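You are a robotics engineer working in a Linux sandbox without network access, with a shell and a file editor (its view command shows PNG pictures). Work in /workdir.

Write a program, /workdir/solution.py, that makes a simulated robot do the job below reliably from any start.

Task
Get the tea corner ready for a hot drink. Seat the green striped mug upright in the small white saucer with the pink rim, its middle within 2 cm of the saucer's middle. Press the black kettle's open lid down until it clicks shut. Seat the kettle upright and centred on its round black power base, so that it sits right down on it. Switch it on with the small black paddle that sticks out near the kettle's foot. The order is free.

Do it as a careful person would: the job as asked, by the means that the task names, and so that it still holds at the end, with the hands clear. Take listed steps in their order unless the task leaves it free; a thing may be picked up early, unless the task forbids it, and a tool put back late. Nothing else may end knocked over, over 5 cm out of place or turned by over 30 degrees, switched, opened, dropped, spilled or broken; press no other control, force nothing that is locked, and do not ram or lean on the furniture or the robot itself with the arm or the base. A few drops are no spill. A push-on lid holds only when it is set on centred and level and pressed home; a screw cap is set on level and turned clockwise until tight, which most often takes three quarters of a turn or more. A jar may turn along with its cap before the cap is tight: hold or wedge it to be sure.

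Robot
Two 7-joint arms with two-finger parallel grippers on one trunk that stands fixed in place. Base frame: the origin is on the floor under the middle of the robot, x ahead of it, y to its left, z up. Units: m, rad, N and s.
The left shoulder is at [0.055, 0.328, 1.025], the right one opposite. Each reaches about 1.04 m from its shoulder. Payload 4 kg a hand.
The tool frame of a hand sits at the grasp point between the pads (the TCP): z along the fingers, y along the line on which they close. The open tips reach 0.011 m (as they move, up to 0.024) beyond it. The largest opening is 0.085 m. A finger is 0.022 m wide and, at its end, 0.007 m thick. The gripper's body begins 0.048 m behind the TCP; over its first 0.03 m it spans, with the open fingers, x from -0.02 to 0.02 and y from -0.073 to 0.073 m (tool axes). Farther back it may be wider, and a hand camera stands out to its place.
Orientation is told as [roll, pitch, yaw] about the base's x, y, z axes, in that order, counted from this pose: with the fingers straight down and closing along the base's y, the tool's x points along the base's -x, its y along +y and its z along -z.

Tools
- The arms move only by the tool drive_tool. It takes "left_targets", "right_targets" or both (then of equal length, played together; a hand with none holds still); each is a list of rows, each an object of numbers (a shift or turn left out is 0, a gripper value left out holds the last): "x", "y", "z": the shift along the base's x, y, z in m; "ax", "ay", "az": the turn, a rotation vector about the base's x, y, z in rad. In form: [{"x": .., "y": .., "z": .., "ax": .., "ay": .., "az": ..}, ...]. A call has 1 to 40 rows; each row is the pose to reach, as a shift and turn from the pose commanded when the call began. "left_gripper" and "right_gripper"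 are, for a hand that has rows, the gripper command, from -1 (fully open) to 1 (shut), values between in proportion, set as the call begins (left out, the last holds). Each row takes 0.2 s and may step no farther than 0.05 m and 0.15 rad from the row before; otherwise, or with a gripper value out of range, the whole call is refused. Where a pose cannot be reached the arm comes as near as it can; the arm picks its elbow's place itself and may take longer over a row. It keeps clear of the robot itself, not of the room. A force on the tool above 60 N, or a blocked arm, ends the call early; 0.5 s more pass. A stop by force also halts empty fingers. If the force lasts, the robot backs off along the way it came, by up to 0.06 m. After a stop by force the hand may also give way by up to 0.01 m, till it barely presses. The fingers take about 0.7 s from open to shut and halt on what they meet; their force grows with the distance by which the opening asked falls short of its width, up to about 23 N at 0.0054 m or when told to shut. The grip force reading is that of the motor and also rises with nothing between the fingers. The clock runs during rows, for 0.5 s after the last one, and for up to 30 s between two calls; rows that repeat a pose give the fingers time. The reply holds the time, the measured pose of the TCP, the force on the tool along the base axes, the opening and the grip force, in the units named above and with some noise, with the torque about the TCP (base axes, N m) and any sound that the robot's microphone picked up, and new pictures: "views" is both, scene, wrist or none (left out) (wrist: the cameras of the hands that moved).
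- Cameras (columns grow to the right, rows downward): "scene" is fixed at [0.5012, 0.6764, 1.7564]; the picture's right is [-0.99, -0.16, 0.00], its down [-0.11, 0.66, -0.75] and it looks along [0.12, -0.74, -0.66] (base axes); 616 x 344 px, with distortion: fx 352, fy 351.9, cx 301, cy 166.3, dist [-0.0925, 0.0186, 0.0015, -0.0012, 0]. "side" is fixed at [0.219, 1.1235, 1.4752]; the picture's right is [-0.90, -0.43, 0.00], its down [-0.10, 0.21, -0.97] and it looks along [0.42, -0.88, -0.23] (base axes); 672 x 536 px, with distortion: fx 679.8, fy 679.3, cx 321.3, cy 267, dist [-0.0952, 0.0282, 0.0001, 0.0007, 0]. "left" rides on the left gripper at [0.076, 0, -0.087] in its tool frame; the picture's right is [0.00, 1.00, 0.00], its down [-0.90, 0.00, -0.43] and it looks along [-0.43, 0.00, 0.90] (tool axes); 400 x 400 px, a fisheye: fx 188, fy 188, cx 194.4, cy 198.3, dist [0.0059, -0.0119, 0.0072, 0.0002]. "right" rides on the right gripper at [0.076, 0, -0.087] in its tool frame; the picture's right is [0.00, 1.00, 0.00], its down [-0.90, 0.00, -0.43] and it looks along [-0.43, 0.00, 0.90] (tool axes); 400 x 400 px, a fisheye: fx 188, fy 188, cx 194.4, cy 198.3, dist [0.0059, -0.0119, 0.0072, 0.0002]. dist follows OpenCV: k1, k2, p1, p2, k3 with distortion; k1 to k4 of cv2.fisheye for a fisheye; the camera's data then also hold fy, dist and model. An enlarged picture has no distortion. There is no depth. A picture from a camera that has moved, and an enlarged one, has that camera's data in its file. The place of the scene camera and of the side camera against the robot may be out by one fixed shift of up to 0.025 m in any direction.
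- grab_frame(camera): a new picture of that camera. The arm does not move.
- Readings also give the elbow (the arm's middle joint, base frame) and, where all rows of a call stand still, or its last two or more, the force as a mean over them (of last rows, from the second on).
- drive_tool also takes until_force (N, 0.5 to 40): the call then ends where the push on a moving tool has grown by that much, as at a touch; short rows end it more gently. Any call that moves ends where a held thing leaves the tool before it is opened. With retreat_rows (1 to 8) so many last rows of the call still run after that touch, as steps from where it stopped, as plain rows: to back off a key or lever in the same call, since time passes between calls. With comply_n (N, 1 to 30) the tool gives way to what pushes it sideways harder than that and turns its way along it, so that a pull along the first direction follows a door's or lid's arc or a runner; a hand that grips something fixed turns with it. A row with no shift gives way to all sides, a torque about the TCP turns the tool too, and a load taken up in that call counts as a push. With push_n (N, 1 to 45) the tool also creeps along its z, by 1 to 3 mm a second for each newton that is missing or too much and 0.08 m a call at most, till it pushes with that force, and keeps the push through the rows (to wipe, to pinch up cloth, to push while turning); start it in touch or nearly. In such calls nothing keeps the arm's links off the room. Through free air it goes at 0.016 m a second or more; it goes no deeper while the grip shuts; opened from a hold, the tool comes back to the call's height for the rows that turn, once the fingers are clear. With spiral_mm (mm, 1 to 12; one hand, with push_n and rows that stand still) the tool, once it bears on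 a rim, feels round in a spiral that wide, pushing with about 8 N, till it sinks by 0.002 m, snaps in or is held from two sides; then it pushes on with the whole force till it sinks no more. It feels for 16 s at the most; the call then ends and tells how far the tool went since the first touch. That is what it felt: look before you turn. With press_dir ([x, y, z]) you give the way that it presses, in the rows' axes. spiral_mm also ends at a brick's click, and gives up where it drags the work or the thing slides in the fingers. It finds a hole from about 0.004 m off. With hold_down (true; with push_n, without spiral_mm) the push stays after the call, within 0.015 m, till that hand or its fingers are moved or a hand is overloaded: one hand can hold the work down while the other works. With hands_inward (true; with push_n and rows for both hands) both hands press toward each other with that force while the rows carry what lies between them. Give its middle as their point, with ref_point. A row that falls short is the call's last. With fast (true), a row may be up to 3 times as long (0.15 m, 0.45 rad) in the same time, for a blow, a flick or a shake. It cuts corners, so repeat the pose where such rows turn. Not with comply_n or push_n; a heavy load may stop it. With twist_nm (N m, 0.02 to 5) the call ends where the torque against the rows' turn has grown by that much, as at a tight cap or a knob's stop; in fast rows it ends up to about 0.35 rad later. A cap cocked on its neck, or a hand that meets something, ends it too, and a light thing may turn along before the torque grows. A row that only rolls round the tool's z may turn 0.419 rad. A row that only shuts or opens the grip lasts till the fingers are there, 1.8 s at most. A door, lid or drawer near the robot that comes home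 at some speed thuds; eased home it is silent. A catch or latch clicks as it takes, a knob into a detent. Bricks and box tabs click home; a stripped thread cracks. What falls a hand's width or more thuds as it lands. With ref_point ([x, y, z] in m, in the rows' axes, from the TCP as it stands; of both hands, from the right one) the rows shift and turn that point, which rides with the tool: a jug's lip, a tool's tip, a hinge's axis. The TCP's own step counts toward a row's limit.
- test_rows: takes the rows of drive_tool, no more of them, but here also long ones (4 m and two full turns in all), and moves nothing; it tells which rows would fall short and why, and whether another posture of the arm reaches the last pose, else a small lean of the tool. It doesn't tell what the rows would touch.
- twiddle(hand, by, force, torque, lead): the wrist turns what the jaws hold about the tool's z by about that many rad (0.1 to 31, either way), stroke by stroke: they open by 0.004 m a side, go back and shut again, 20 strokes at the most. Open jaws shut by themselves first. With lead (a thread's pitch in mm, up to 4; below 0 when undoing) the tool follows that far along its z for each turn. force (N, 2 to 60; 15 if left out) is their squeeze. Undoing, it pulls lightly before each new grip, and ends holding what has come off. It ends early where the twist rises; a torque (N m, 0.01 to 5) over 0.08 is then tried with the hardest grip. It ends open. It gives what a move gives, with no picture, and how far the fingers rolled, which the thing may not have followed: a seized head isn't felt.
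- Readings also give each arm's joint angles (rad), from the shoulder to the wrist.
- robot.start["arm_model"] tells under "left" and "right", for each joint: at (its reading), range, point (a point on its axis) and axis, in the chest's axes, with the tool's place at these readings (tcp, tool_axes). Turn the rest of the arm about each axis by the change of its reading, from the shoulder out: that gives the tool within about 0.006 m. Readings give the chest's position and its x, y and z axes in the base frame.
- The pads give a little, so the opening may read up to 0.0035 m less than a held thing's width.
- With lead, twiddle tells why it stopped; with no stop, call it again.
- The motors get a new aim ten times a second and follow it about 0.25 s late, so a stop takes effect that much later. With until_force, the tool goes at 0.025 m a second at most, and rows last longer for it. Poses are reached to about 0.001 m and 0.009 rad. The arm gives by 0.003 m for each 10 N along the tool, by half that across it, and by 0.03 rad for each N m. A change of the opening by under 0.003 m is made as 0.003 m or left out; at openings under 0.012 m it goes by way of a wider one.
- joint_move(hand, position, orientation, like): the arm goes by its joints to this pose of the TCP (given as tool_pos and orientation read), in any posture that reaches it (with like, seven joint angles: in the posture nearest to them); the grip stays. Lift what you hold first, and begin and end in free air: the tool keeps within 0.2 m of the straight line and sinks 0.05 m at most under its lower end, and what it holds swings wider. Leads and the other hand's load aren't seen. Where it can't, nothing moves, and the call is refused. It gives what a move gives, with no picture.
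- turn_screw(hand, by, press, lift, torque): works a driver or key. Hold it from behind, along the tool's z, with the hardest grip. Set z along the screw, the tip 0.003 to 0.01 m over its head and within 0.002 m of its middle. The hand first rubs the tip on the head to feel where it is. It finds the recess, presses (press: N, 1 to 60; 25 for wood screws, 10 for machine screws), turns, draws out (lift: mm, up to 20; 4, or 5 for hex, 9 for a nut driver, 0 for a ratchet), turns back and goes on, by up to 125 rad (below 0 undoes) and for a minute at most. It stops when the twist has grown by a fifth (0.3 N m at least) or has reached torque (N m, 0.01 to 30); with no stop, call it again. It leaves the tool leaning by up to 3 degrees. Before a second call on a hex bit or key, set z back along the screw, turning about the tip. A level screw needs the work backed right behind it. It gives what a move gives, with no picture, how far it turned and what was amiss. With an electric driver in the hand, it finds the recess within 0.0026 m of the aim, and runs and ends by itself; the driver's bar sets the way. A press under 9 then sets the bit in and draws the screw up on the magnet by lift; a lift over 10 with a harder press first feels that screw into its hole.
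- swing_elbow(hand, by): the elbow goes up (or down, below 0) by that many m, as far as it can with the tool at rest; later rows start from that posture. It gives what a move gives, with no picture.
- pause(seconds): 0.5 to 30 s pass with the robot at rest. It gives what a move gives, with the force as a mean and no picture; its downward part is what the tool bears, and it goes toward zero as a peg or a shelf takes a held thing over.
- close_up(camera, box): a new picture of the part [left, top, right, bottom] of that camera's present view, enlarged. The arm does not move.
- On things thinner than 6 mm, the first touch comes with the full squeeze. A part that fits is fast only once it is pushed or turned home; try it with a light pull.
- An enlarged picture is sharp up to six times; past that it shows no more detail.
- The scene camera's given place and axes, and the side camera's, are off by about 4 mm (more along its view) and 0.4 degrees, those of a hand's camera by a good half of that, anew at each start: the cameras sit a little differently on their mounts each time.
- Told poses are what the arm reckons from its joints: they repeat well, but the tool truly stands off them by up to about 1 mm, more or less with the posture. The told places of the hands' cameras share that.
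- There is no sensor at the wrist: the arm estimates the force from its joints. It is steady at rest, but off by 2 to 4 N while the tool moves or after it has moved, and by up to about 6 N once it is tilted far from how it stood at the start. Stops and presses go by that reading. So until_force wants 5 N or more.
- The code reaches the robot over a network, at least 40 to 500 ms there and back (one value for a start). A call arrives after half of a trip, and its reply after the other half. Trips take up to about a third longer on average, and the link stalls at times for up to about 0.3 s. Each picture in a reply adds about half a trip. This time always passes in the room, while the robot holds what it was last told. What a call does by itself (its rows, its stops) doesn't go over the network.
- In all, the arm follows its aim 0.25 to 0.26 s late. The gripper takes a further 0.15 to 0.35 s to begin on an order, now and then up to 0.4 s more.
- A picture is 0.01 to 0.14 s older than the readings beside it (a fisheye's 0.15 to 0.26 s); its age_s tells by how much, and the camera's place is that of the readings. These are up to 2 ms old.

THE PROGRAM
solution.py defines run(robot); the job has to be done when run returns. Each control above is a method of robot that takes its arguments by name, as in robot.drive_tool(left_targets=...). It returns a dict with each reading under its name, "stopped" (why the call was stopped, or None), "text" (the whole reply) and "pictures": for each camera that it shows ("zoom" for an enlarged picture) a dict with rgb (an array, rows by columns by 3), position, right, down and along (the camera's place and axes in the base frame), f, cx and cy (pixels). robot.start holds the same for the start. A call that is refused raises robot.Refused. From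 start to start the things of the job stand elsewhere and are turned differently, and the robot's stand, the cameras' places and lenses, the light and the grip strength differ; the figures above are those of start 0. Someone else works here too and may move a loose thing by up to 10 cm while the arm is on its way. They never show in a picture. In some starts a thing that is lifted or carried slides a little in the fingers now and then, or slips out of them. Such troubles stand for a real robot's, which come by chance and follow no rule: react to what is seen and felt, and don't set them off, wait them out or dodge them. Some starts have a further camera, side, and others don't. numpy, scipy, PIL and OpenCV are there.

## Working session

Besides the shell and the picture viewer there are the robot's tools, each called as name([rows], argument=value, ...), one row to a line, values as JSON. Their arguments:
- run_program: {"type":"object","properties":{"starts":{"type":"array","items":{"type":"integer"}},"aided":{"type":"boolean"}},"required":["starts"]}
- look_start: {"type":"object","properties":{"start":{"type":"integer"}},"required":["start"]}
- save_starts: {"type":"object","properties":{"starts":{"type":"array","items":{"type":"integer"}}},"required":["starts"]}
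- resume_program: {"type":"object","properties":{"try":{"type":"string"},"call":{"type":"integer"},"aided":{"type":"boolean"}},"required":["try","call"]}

Start 0 reads:
t: 0.0
left_tool_pos: [0.3739, 0.3354, 1.1296]
left_orientation: [0.0, -0.002, -0.002]
left_ft_force: [0.0, 0.0, 0.0]
left_ft_torque: [0.0, 0.0, 0.0]
left_finger_gap: 0.0852
left_grasp_force: 0.1
left_joint angles: [-1.894, -0.344, -1.368, 1.567, -0.339, 1.641, -2.627]
left_elbow: [0.0969, 0.1871, 1.4189]
right_tool_pos: [0.3732, -0.3358, 1.1289]
right_orientation: [0.0, 0.002, 0.002]
right_ft_force: [0.0, 0.0, 0.0]
right_ft_torque: [0.0, 0.0, 0.0]
right_finger_gap: 0.0852
right_grasp_force: 0.2
right_joint angles: [1.408, -0.129, 1.295, 1.623, 0.124, 1.555, 3.026]
right_elbow: [0.0618, -0.379, 1.443]
chest position: [-0.0001, -0.0, 1.0246]
chest axes: [[1.0, 0.0, 0.0], [0.0, 1.0, 0.0], [0.0, 0.0, 1.0]]
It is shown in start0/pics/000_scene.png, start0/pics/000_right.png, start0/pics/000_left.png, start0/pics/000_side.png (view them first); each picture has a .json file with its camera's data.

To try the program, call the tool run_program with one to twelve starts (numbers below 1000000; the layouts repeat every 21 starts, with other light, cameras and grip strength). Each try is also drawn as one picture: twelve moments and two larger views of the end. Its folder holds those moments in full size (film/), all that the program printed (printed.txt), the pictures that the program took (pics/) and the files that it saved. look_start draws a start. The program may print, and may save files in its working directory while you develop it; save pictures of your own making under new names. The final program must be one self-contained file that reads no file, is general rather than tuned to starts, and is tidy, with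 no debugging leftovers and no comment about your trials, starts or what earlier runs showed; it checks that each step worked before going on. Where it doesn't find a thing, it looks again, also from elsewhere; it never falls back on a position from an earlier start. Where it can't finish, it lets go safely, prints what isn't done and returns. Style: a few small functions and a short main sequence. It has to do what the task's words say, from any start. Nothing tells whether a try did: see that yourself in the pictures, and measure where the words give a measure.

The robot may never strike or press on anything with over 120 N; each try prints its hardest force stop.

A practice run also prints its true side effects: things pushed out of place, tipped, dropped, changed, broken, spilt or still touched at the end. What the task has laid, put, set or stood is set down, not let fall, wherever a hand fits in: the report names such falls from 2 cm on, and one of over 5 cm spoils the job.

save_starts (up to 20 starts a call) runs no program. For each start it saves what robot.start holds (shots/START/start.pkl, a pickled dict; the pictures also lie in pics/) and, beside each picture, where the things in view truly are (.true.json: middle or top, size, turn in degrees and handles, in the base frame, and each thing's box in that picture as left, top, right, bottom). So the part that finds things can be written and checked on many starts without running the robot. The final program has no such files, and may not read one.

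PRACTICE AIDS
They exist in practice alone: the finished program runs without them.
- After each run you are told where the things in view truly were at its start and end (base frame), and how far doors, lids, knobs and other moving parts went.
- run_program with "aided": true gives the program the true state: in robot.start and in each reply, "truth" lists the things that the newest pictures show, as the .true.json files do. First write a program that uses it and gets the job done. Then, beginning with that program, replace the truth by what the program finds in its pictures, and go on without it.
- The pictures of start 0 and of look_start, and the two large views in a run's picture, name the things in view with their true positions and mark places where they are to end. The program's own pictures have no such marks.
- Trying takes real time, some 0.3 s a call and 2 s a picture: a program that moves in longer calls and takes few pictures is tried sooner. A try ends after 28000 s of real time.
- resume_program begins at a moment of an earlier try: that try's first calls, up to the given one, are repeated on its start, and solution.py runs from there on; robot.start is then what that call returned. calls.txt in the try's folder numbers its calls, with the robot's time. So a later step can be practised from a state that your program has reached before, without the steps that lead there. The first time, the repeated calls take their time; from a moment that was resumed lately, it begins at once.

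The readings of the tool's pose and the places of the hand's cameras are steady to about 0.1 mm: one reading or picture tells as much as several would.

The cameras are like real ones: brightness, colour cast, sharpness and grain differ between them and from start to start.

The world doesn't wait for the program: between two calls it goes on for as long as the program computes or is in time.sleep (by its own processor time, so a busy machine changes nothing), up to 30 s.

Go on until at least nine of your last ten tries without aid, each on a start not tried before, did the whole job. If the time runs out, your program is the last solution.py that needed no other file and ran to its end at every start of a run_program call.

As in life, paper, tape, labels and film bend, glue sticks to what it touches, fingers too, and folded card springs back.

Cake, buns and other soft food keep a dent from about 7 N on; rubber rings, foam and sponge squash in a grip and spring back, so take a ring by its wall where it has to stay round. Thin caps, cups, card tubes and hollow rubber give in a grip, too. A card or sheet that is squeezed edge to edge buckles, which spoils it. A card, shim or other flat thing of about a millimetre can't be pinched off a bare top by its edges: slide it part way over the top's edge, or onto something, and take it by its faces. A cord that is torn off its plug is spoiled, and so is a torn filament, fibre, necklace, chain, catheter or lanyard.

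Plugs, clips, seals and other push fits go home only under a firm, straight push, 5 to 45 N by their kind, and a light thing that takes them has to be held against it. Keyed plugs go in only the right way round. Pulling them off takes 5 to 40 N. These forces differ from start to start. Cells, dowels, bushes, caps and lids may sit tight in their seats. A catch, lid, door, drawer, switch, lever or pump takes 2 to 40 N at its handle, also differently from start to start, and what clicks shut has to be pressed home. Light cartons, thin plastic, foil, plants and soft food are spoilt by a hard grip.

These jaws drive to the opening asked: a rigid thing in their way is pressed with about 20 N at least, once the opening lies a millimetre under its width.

```bash
cd /workdir; ls -laR . | head -50; cat start0/pics/*.json; nproc; free -g; python3 -V; pip list 2>/dev/null
```

```text
.:
total 16
drwxr-xr-x  4 agent agent 4096 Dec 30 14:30 .
drwxr-xr-x 22 root  root  4096 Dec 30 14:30 ..
drwxr-xr-x  2 agent agent 4096 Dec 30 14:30 pics
drwxr-xr-x  3 agent agent 4096 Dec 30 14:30 start0

./pics:
total 8
drwxr-xr-x 2 agent agent 4096 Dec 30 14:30 .
drwxr-xr-x 4 agent agent 4096 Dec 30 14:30 ..

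./start0:
total 12
drwxr-xr-x 3 agent agent 4096 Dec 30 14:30 .
drwxr-xr-x 4 agent agent 4096 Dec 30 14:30 ..
drwxr-xr-x 2 agent agent 4096 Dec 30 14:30 pics

./start0/pics:
total 1316
drwxr-xr-x 2 agent agent   4096 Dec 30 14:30 .
drwxr-xr-x 3 agent agent   4096 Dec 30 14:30 ..
-rw-r--r-- 1 agent agent    271 Jan  1  1970 000_left.json
-rw-r--r-- 1 agent agent 198013 Jan  1  1970 000_left.png
-rw-r--r-- 1 agent agent    272 Jan  1  1970 000_right.json
-rw-r--r-- 1 agent agent 194761 Jan  1  1970 000_right.png
-rw-r--r-- 1 agent agent    278 Jan  1  1970 000_scene.json
-rw-r--r-- 1 agent agent 367987 Jan  1  1970 000_scene.png
-rw-r--r-- 1 agent agent    275 Jan  1  1970 000_side.json
-rw-r--r-- 1 agent agent 555403 Jan  1  1970 000_side.png
{"position": [0.2984, 0.3352, 1.2161], "right": [0.0027, 1.0, 0.0013], "down": [0.9016, -0.0029, 0.4326], "along": [0.4326, 0.0001, -0.9016], "f": 188.0, "cx": 194.4, "cy": 198.3, "fy": 188.0, "dist": [0.0059, -0.0119, 0.0072, 0.0002], "model": "fisheye", "age_s": 0.186}{"position": [0.2975, -0.3349, 1.2159], "right": [-0.0013, 1.0, 0.0015], "down": [0.9028, 0.0005, 0.4301], "along": [0.4301, 0.0019, -0.9028], "f": 188.0, "cx": 194.4, "cy": 198.3, "fy": 188.0, "dist": [0.0059, -0.0119, 0.0072, 0.0002], "model": "fisheye", "age_s": 0.226}{"position": [0.5012, 0.6764, 1.7564], "right": [-0.9873, -0.1588, 0.0], "down": [-0.1056, 0.6565, -0.7469], "along": [0.1186, -0.7374, -0.6649], "f": 352.0, "cx": 301.0, "cy": 166.3, "fy": 351.9, "dist": [-0.0925, 0.0186, 0.0015, -0.0012, 0], "model": "radial", "age_s": 0.084}{"position": [0.219, 1.1235, 1.4752], "right": [-0.9023, -0.4311, 0.0], "down": [-0.1004, 0.2102, -0.9725], "along": [0.4193, -0.8775, -0.233], "f": 679.8, "cx": 321.3, "cy": 267.0, "fy": 679.3, "dist": [-0.0952, 0.0282, 0.0001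, 0.0007, 0], "model": "radial", "age_s": 0.089}2
               total        used        free      shared  buff/cache   available
Mem:               3           0           3           0           0           3
Swap:              0           0           0
Python 3.13.15
```

View /workdir/start0/pics/000_scene.png

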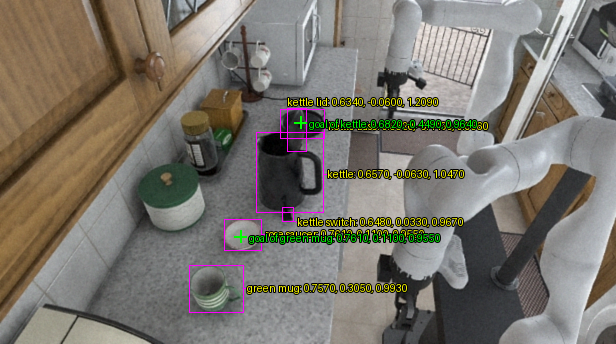

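View /workdir/start0/pics/000_side.png

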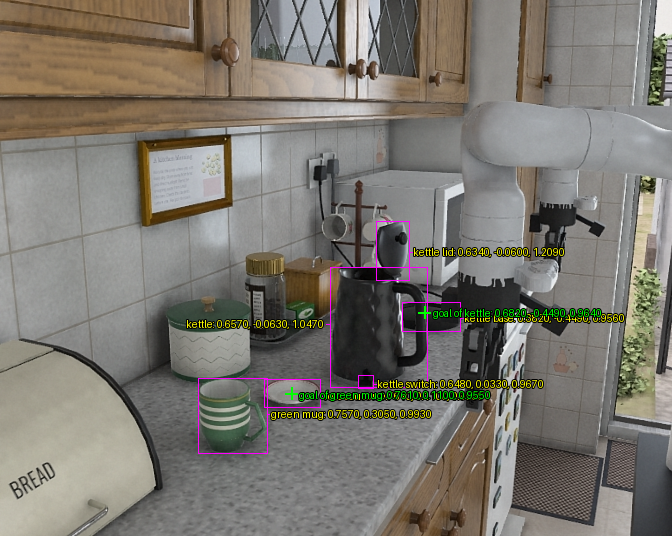

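View /workdir/start0/pics/000_left.png

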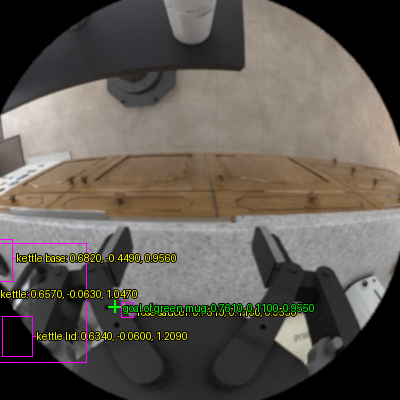

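View /workdir/start0/pics/000_right.png

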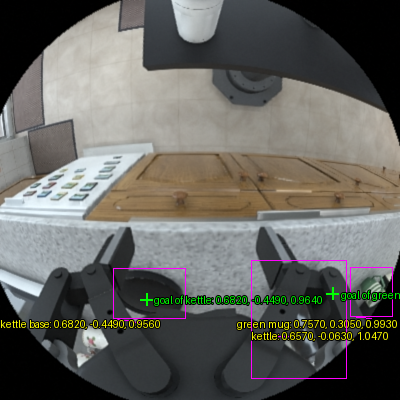

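save_starts(starts=[0,1,2,3,4,5,6,7,8,9,10,11,12,13,14,15,16,17,18,19])

```text
shots/0: start.pkl, pics/000_scene.true.json, pics/000_right.true.json, pics/000_left.true.json, pics/000_side.true.json
shots/1: start.pkl, pics/000_scene.true.json, pics/000_right.true.json, pics/000_left.true.json, pics/000_side.true.json
shots/2: start.pkl, pics/000_scene.true.json, pics/000_right.true.json, pics/000_left.true.json, pics/000_side.true.json
shots/3: start.pkl, pics/000_scene.true.json, pics/000_right.true.json, pics/000_left.true.json, pics/000_side.true.json
shots/4: start.pkl, pics/000_scene.true.json, pics/000_right.true.json, pics/000_left.true.json, pics/000_side.true.json
shots/5: start.pkl, pics/000_scene.true.json, pics/000_right.true.json, pics/000_left.true.json, pics/000_side.true.json
shots/6: start.pkl, pics/000_scene.true.json, pics/000_right.true.json, pics/000_left.true.json, pics/000_side.true.json
shots/7: start.pkl, pics/000_scene.true.json, pics/000_right.true.json, pics/000_left.true.json, pics/000_side.true.json
shots/8: start.pkl, pics/000_scene.true.json, pics/000_right.true.json, pics/000_left.true.json, pics/000_side.true.json
shots/9: start.pkl, pics/000_scene.true.json, pics/000_right.true.json, pics/000_left.true.json, pics/000_side.true.json
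shots/10: start.pkl, pics/000_scene.true.json, pics/000_right.true.json, pics/000_left.true.json, pics/000_side.true.json
shots/11: start.pkl, pics/000_scene.true.json, pics/000_right.true.json, pics/000_left.true.json, pics/000_side.true.json
shots/12: start.pkl, pics/000_scene.true.json, pics/000_right.true.json, pics/000_left.true.json, pics/000_side.true.json
shots/13: start.pkl, pics/000_scene.true.json, pics/000_right.true.json, pics/000_left.true.json, pics/000_side.true.json
shots/14: start.pkl, pics/000_scene.true.json, pics/000_right.true.json, pics/000_left.true.json, pics/000_side.true.json
shots/15: start.pkl, pics/000_scene.true.json, pics/000_right.true.json, pics/000_left.true.json, pics/000_side.true.json
shots/16: start.pkl, pics/000_scene.true.json, pics/000_right.true.json, pics/000_left.true.json, pics/000_side.true.json
shots/17: start.pkl, pics/000_scene.true.json, pics/000_right.true.json, pics/000_left.true.json, pics/000_side.true.json
shots/18: start.pkl, pics/000_scene.true.json, pics/000_right.true.json, pics/000_left.true.json, pics/000_side.true.json
shots/19: start.pkl, pics/000_scene.true.json, pics/000_right.true.json, pics/000_left.true.json, pics/000_side.true.json
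```

```bash
cd /workdir; ls -la shots/0 shots/0/pics shots/1/pics; cat shots/0/pics/000_scene.true.json; echo; python3 -c "
import pickle,numpy as np
s=pickle.load(open('shots/0/start.pkl','rb'))
for k,v in s.items():
    if k=='pictures':
        for c,p in v.items(): print(c,{a:(b if a!='rgb' else b.shape) for a,b in p.items()})
    else: print(k,repr(v))
import cv2,scipy,PIL; print(cv2.__version__,scipy.__version__,np.__version__)
"; python3 -c "import matplotlib" ; python3 -c "import torch"; python3 -c "import sklearn"; which gcc g++ cc
```

```text
shots/0:
total 2632
drwxr-xr-x  3 agent agent    4096 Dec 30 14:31 .
drwxr-xr-x 22 agent agent    4096 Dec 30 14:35 ..
drwxr-xr-x  2 agent agent    4096 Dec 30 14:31 pics
-rw-r--r--  1 agent agent 2681756 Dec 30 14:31 start.pkl

shots/0/pics:
total 1332
drwxr-xr-x 2 agent agent   4096 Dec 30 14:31 .
drwxr-xr-x 3 agent agent   4096 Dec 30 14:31 ..
-rw-r--r-- 1 agent agent    271 Jan  1  1970 000_left.json
-rw-r--r-- 1 agent agent 198087 Jan  1  1970 000_left.png
-rw-r--r-- 1 agent agent   1296 Jan  1  1970 000_left.true.json
-rw-r--r-- 1 agent agent    272 Jan  1  1970 000_right.json
-rw-r--r-- 1 agent agent 196241 Jan  1  1970 000_right.png
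-rw-r--r-- 1 agent agent   1272 Jan  1  1970 000_right.true.json
-rw-r--r-- 1 agent agent    278 Jan  1  1970 000_scene.json
-rw-r--r-- 1 agent agent 367072 Jan  1  1970 000_scene.png
-rw-r--r-- 1 agent agent   1359 Jan  1  1970 000_scene.true.json
-rw-r--r-- 1 agent agent    275 Jan  1  1970 000_side.json
-rw-r--r-- 1 agent agent 555492 Jan  1  1970 000_side.png
-rw-r--r-- 1 agent agent   1359 Jan  1  1970 000_side.true.json

shots/1/pics:
total 1312
drwxr-xr-x 2 agent agent   4096 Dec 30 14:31 .
drwxr-xr-x 3 agent agent   4096 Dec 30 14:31 ..
-rw-r--r-- 1 agent agent    269 Jan  1  1970 000_left.json
-rw-r--r-- 1 agent agent 187759 Jan  1  1970 000_left.png
-rw-r--r-- 1 agent agent   1314 Jan  1  1970 000_left.true.json
-rw-r--r-- 1 agent agent    269 Jan  1  1970 000_right.json
-rw-r--r-- 1 agent agent 205029 Jan  1  1970 000_right.png
-rw-r--r-- 1 agent agent   1349 Jan  1  1970 000_right.true.json
-rw-r--r-- 1 agent agent    276 Jan  1  1970 000_scene.json
-rw-r--r-- 1 agent agent 346463 Jan  1  1970 000_scene.png
-rw-r--r-- 1 agent agent   1349 Jan  1  1970 000_scene.true.json
-rw-r--r-- 1 agent agent    277 Jan  1  1970 000_side.json
-rw-r--r-- 1 agent agent 555393 Jan  1  1970 000_side.png
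-rw-r--r-- 1 agent agent   1349 Jan  1  1970 000_side.true.json
{"time_s": 0.0, "things": [{"name": "green mug", "centre": [0.757, 0.305, 0.993], "size": [0.117, 0.076, 0.095], "yaw": 180.0, "tilt": 0, "foot_top_z": [0.945, 1.04], "handles": [[0.71, 0.305, 1.002]], "box": [189, 265, 243, 312]}, {"name": "rose saucer", "centre": [0.761, 0.11, 0.955], "size": [0.106, 0.101, 0.02], "yaw": 78.0, "tilt": 0, "foot_top_z": [0.945, 0.965], "box": [224, 219, 261, 250]}, {"name": "kettle lid", "centre": [0.634, -0.06, 1.209], "handles": [[0.614, -0.056, 1.228]], "moves": "turns", "axis": [-0.17, -0.99, 0.0], "pivot": [0.627, -0.058, 1.154], "now": 81.9, "shut_open": [0.0, 82.0], "box": [287, 108, 306, 151]}, {"name": "kettle", "centre": [0.657, -0.063, 1.047], "size": [0.205, 0.148, 0.205], "yaw": 170.0, "tilt": 0, "foot_top_z": [0.945, 1.15], "handles": [[0.571, -0.048, 1.064]], "box": [256, 132, 323, 212]}, {"name": "kettle base", "top": [0.682, -0.449, 0.962], "size": [0.02, 0.02], "yaw": 103.0}, {"name": "kettle switch", "centre": [0.648, 0.033, 0.967], "handles": [[0.646, 0.038, 0.971]], "moves": "turns", "axis": [-0.94, -0.34, 0.0], "pivot": [0.662, -0.004, 0.967], "now": -0.0, "shut_open": [0.0, 14.0], "box": [282, 207, 293, 221]}, {"name": "kettle base", "centre": [0.682, -0.449, 0.956], "size": [0.172, 0.172, 0.023], "yaw": 173.0, "tilt": 0, "foot_top_z": [0.945, 0.968], "box": [280, 109, 324, 138]}]}
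stopped None
text 't: 0.0\nleft_tool_pos: [0.3739, 0.3354, 1.1296]\nleft_orientation: [0.0, -0.002, -0.002]\nleft_ft_force: [0.0, 0.0, 0.0]\nleft_ft_torque: [0.0, 0.0, 0.0]\nleft_finger_gap: 0.0852\nleft_grasp_force: 0.1\nleft_joint angles: [-1.894, -0.344, -1.368, 1.567, -0.339, 1.641, -2.627]\nleft_elbow: [0.0969, 0.1871, 1.4189]\nright_tool_pos: [0.3732, -0.3358, 1.1289]\nright_orientation: [0.0, 0.002, 0.002]\nright_ft_force: [0.0, 0.0, 0.0]\nright_ft_torque: [0.0, 0.0, 0.0]\nright_finger_gap: 0.0852\nright_grasp_force: 0.2\nright_joint angles: [1.408, -0.129, 1.295, 1.623, 0.124, 1.555, 3.026]\nright_elbow: [0.0618, -0.379, 1.443]\nchest position: [-0.0001, -0.0, 1.0246]\nchest axes: [[1.0, 0.0, 0.0], [0.0, 1.0, 0.0], [0.0, 0.0, 1.0]]'
t 0.0
left_tool_pos [0.3739, 0.3354, 1.1296]
left_orientation [0.0, -0.002, -0.002]
left_ft_force [0.0, 0.0, 0.0]
left_ft_torque [0.0, 0.0, 0.0]
left_finger_gap 0.0852
left_grasp_force 0.1
left_joint angles [-1.894, -0.344, -1.368, 1.567, -0.339, 1.641, -2.627]
left_elbow [0.0969, 0.1871, 1.4189]
right_tool_pos [0.3732, -0.3358, 1.1289]
right_orientation [0.0, 0.002, 0.002]
right_ft_force [0.0, 0.0, 0.0]
right_ft_torque [0.0, 0.0, 0.0]
right_finger_gap 0.0852
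right_grasp_force 0.2
right_joint angles [1.408, -0.129, 1.295, 1.623, 0.124, 1.555, 3.026]
right_elbow [0.0618, -0.379, 1.443]
chest position [-0.0001, -0.0, 1.0246]
chest axes [[1.0, 0.0, 0.0], [0.0, 1.0, 0.0], [0.0, 0.0, 1.0]]
scene {'position': array([0.5012, 0.6764, 1.7564]), 'right': array([-0.9873, -0.1588,  0.    ]), 'down': array([-0.1056,  0.6565, -0.7469]), 'along': array([ 0.1186, -0.7374, -0.6649]), 'f': 352.0, 'cx': 301.0, 'cy': 166.3, 'fy': 351.9, 'dist': array([-0.0925,  0.0186,  0.0015, -0.0012,  0.    ]), 'model': 'radial', 'age_s': 0.084, 'rgb': (344, 616, 3)}
right {'position': array([ 0.2975, -0.3349,  1.2159]), 'right': array([-0.0013,  1.    ,  0.0015]), 'down': array([9.028e-01, 5.000e-04, 4.301e-01]), 'along': array([ 0.4301,  0.0019, -0.9028]), 'f': 188.0, 'cx': 194.4, 'cy': 198.3, 'fy': 188.0, 'dist': array([ 0.0059, -0.0119,  0.0072,  0.0002]), 'model': 'fisheye', 'age_s': 0.226, 'rgb': (400, 400, 3)}
left {'position': array([0.2984, 0.3352, 1.2161]), 'right': array([0.0027, 1.    , 0.0013]), 'down': array([ 0.9016, -0.0029,  0.4326]), 'along': array([ 4.326e-01,  1.000e-04, -9.016e-01]), 'f': 188.0, 'cx': 194.4, 'cy': 198.3, 'fy': 188.0, 'dist': array([ 0.0059, -0.0119,  0.0072,  0.0002]), 'model': 'fisheye', 'age_s': 0.186, 'rgb': (400, 400, 3)}
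side {'position': array([0.219 , 1.1235, 1.4752]), 'right': array([-0.9023, -0.4311,  0.    ]), 'down': array([-0.1004,  0.2102, -0.9725]), 'along': array([ 0.4193, -0.8775, -0.233 ]), 'f': 679.8, 'cx': 321.3, 'cy': 267.0, 'fy': 679.3, 'dist': array([-0.0952,  0.0282,  0.0001,  0.0007,  0.    ]), 'model': 'radial', 'age_s': 0.089, 'rgb': (536, 672, 3)}
arm_model {'left': {'at': [-1.89333, -0.34383, -1.36781, 1.56748, -0.33772, 1.63991, -2.62742], 'range': [[-3.05433, 3.05433], [-2.19911, 2.19911], [-3.05433, 3.05433], [0.03491, 2.53073], [-3.05433, 3.05433], [-2.04204, 2.04204], [-3.05433, 3.05433]], 'point': [[0.06, 0.33, -0.1284], [0.0549, 0.3283, 0.0], [0.0713, 0.259, 0.1981], [0.0969, 0.1866, 0.394], [0.2811, 0.2834, 0.4067], [0.3733, 0.3351, 0.4142], [0.3737, 0.3351, 0.2468]], 'axis': [[0.0, 0.0, -1.0], [-0.9484, -0.317, 0.0], [0.1069, -0.3197, 0.9415], [-0.4835, 0.8107, 0.3302], [0.8691, 0.4894, 0.071], [-0.4907, 0.8714, -0.0004], [0.0018, 0.0006, -1.0]], 'slides': [False, False, False, False, False, False, False], 'tcp': [0.374, 0.3352, 0.1047], 'tool_axes': [[-1.0, 0.0013, -0.0018], [0.0013, 1.0, 0.0006], [0.0018, 0.0006, -1.0]]}, 'right': {'at': [1.40918, -0.12985, 1.29573, 1.62385, 0.12462, 1.55439, 3.02605], 'range': [[-3.05433, 3.05433], [-2.19911, 2.19911], [-3.05433, 3.05433], [0.03491, 2.53073], [-3.05433, 3.05433], [-2.04204, 2.04204], [-3.05433, 3.05433]], 'point': [[0.06, -0.33, -0.1284], [0.0653, -0.3309, 0.0], [0.0672, -0.3588, 0.2086], [0.0621, -0.3794, 0.418], [0.2683, -0.3486, 0.4152], [0.3735, -0.3359, 0.4133], [0.3733, -0.3357, 0.2459]], 'axis': [[0.0, 0.0, 1.0], [-0.987, 0.1609, 0.0], [0.0208, 0.1278, -0.9916], [-0.1145, 0.9856, 0.1246], [-0.9929, -0.1176, 0.0174], [-0.1176, 0.9931, 0.0003], [0.001, -0.0002, 1.0]], 'slides': [False, False, False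, False, False, False, False], 'tcp': [0.3731, -0.3357, 0.1038], 'tool_axes': [[-1.0, -0.0023, 0.001], [-0.0023, 1.0, 0.0002], [-0.001, 0.0002, -1.0]]}}
4.12.0 1.16.1 2.3.5Traceback (most recent call last):
  File "<string>", line 1, in <module>
    import matplotlib
ModuleNotFoundError: No module named 'matplotlib'
Traceback (most recent call last):
  File "<string>", line 1, in <module>
    import torch
ModuleNotFoundError: No module named 'torch'
Traceback (most recent call last):
  File "<string>", line 1, in <module>
    import sklearn
ModuleNotFoundError: No module named 'sklearn'
which: no gcc in (/usr/local/sbin:/usr/local/bin:/usr/sbin:/usr/bin:/sbin:/bin)
which: no g++ in (/usr/local/sbin:/usr/local/bin:/usr/sbin:/usr/bin:/sbin:/bin)
which: no cc in (/usr/local/sbin:/usr/local/bin:/usr/sbin:/usr/bin:/sbin:/bin)
```

save_starts(starts=[20,21,22,23,24,25,26,27,28,29,30,31,32,33,34,35,36,37,38,39])

```text
shots/20: start.pkl, pics/000_scene.true.json, pics/000_right.true.json, pics/000_left.true.json, pics/000_side.true.json
shots/21: start.pkl, pics/000_scene.true.json, pics/000_right.true.json, pics/000_left.true.json, pics/000_side.true.json
shots/22: start.pkl, pics/000_scene.true.json, pics/000_right.true.json, pics/000_left.true.json, pics/000_side.true.json
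shots/23: start.pkl, pics/000_scene.true.json, pics/000_right.true.json, pics/000_left.true.json, pics/000_side.true.json
shots/24: start.pkl, pics/000_scene.true.json, pics/000_right.true.json, pics/000_left.true.json, pics/000_side.true.json
shots/25: start.pkl, pics/000_scene.true.json, pics/000_right.true.json, pics/000_left.true.json, pics/000_side.true.json
shots/26: start.pkl, pics/000_scene.true.json, pics/000_right.true.json, pics/000_left.true.json, pics/000_side.true.json
shots/27: start.pkl, pics/000_scene.true.json, pics/000_right.true.json, pics/000_left.true.json, pics/000_side.true.json
shots/28: start.pkl, pics/000_scene.true.json, pics/000_right.true.json, pics/000_left.true.json, pics/000_side.true.json
shots/29: start.pkl, pics/000_scene.true.json, pics/000_right.true.json, pics/000_left.true.json, pics/000_side.true.json
shots/30: start.pkl, pics/000_scene.true.json, pics/000_right.true.json, pics/000_left.true.json, pics/000_side.true.json
shots/31: start.pkl, pics/000_scene.true.json, pics/000_right.true.json, pics/000_left.true.json, pics/000_side.true.json
shots/32: start.pkl, pics/000_scene.true.json, pics/000_right.true.json, pics/000_left.true.json, pics/000_side.true.json
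shots/33: start.pkl, pics/000_scene.true.json, pics/000_right.true.json, pics/000_left.true.json, pics/000_side.true.json
shots/34: start.pkl, pics/000_scene.true.json, pics/000_right.true.json, pics/000_left.true.json, pics/000_side.true.json
shots/35: start.pkl, pics/000_scene.true.json, pics/000_right.true.json, pics/000_left.true.json, pics/000_side.true.json
shots/36: start.pkl, pics/000_scene.true.json, pics/000_right.true.json, pics/000_left.true.json, pics/000_side.true.json
shots/37: start.pkl, pics/000_scene.true.json, pics/000_right.true.json, pics/000_left.true.json, pics/000_side.true.json
shots/38: start.pkl, pics/000_scene.true.json, pics/000_right.true.json, pics/000_left.true.json, pics/000_side.true.json
shots/39: start.pkl, pics/000_scene.true.json, pics/000_right.true.json, pics/000_left.true.json, pics/000_side.true.json
```

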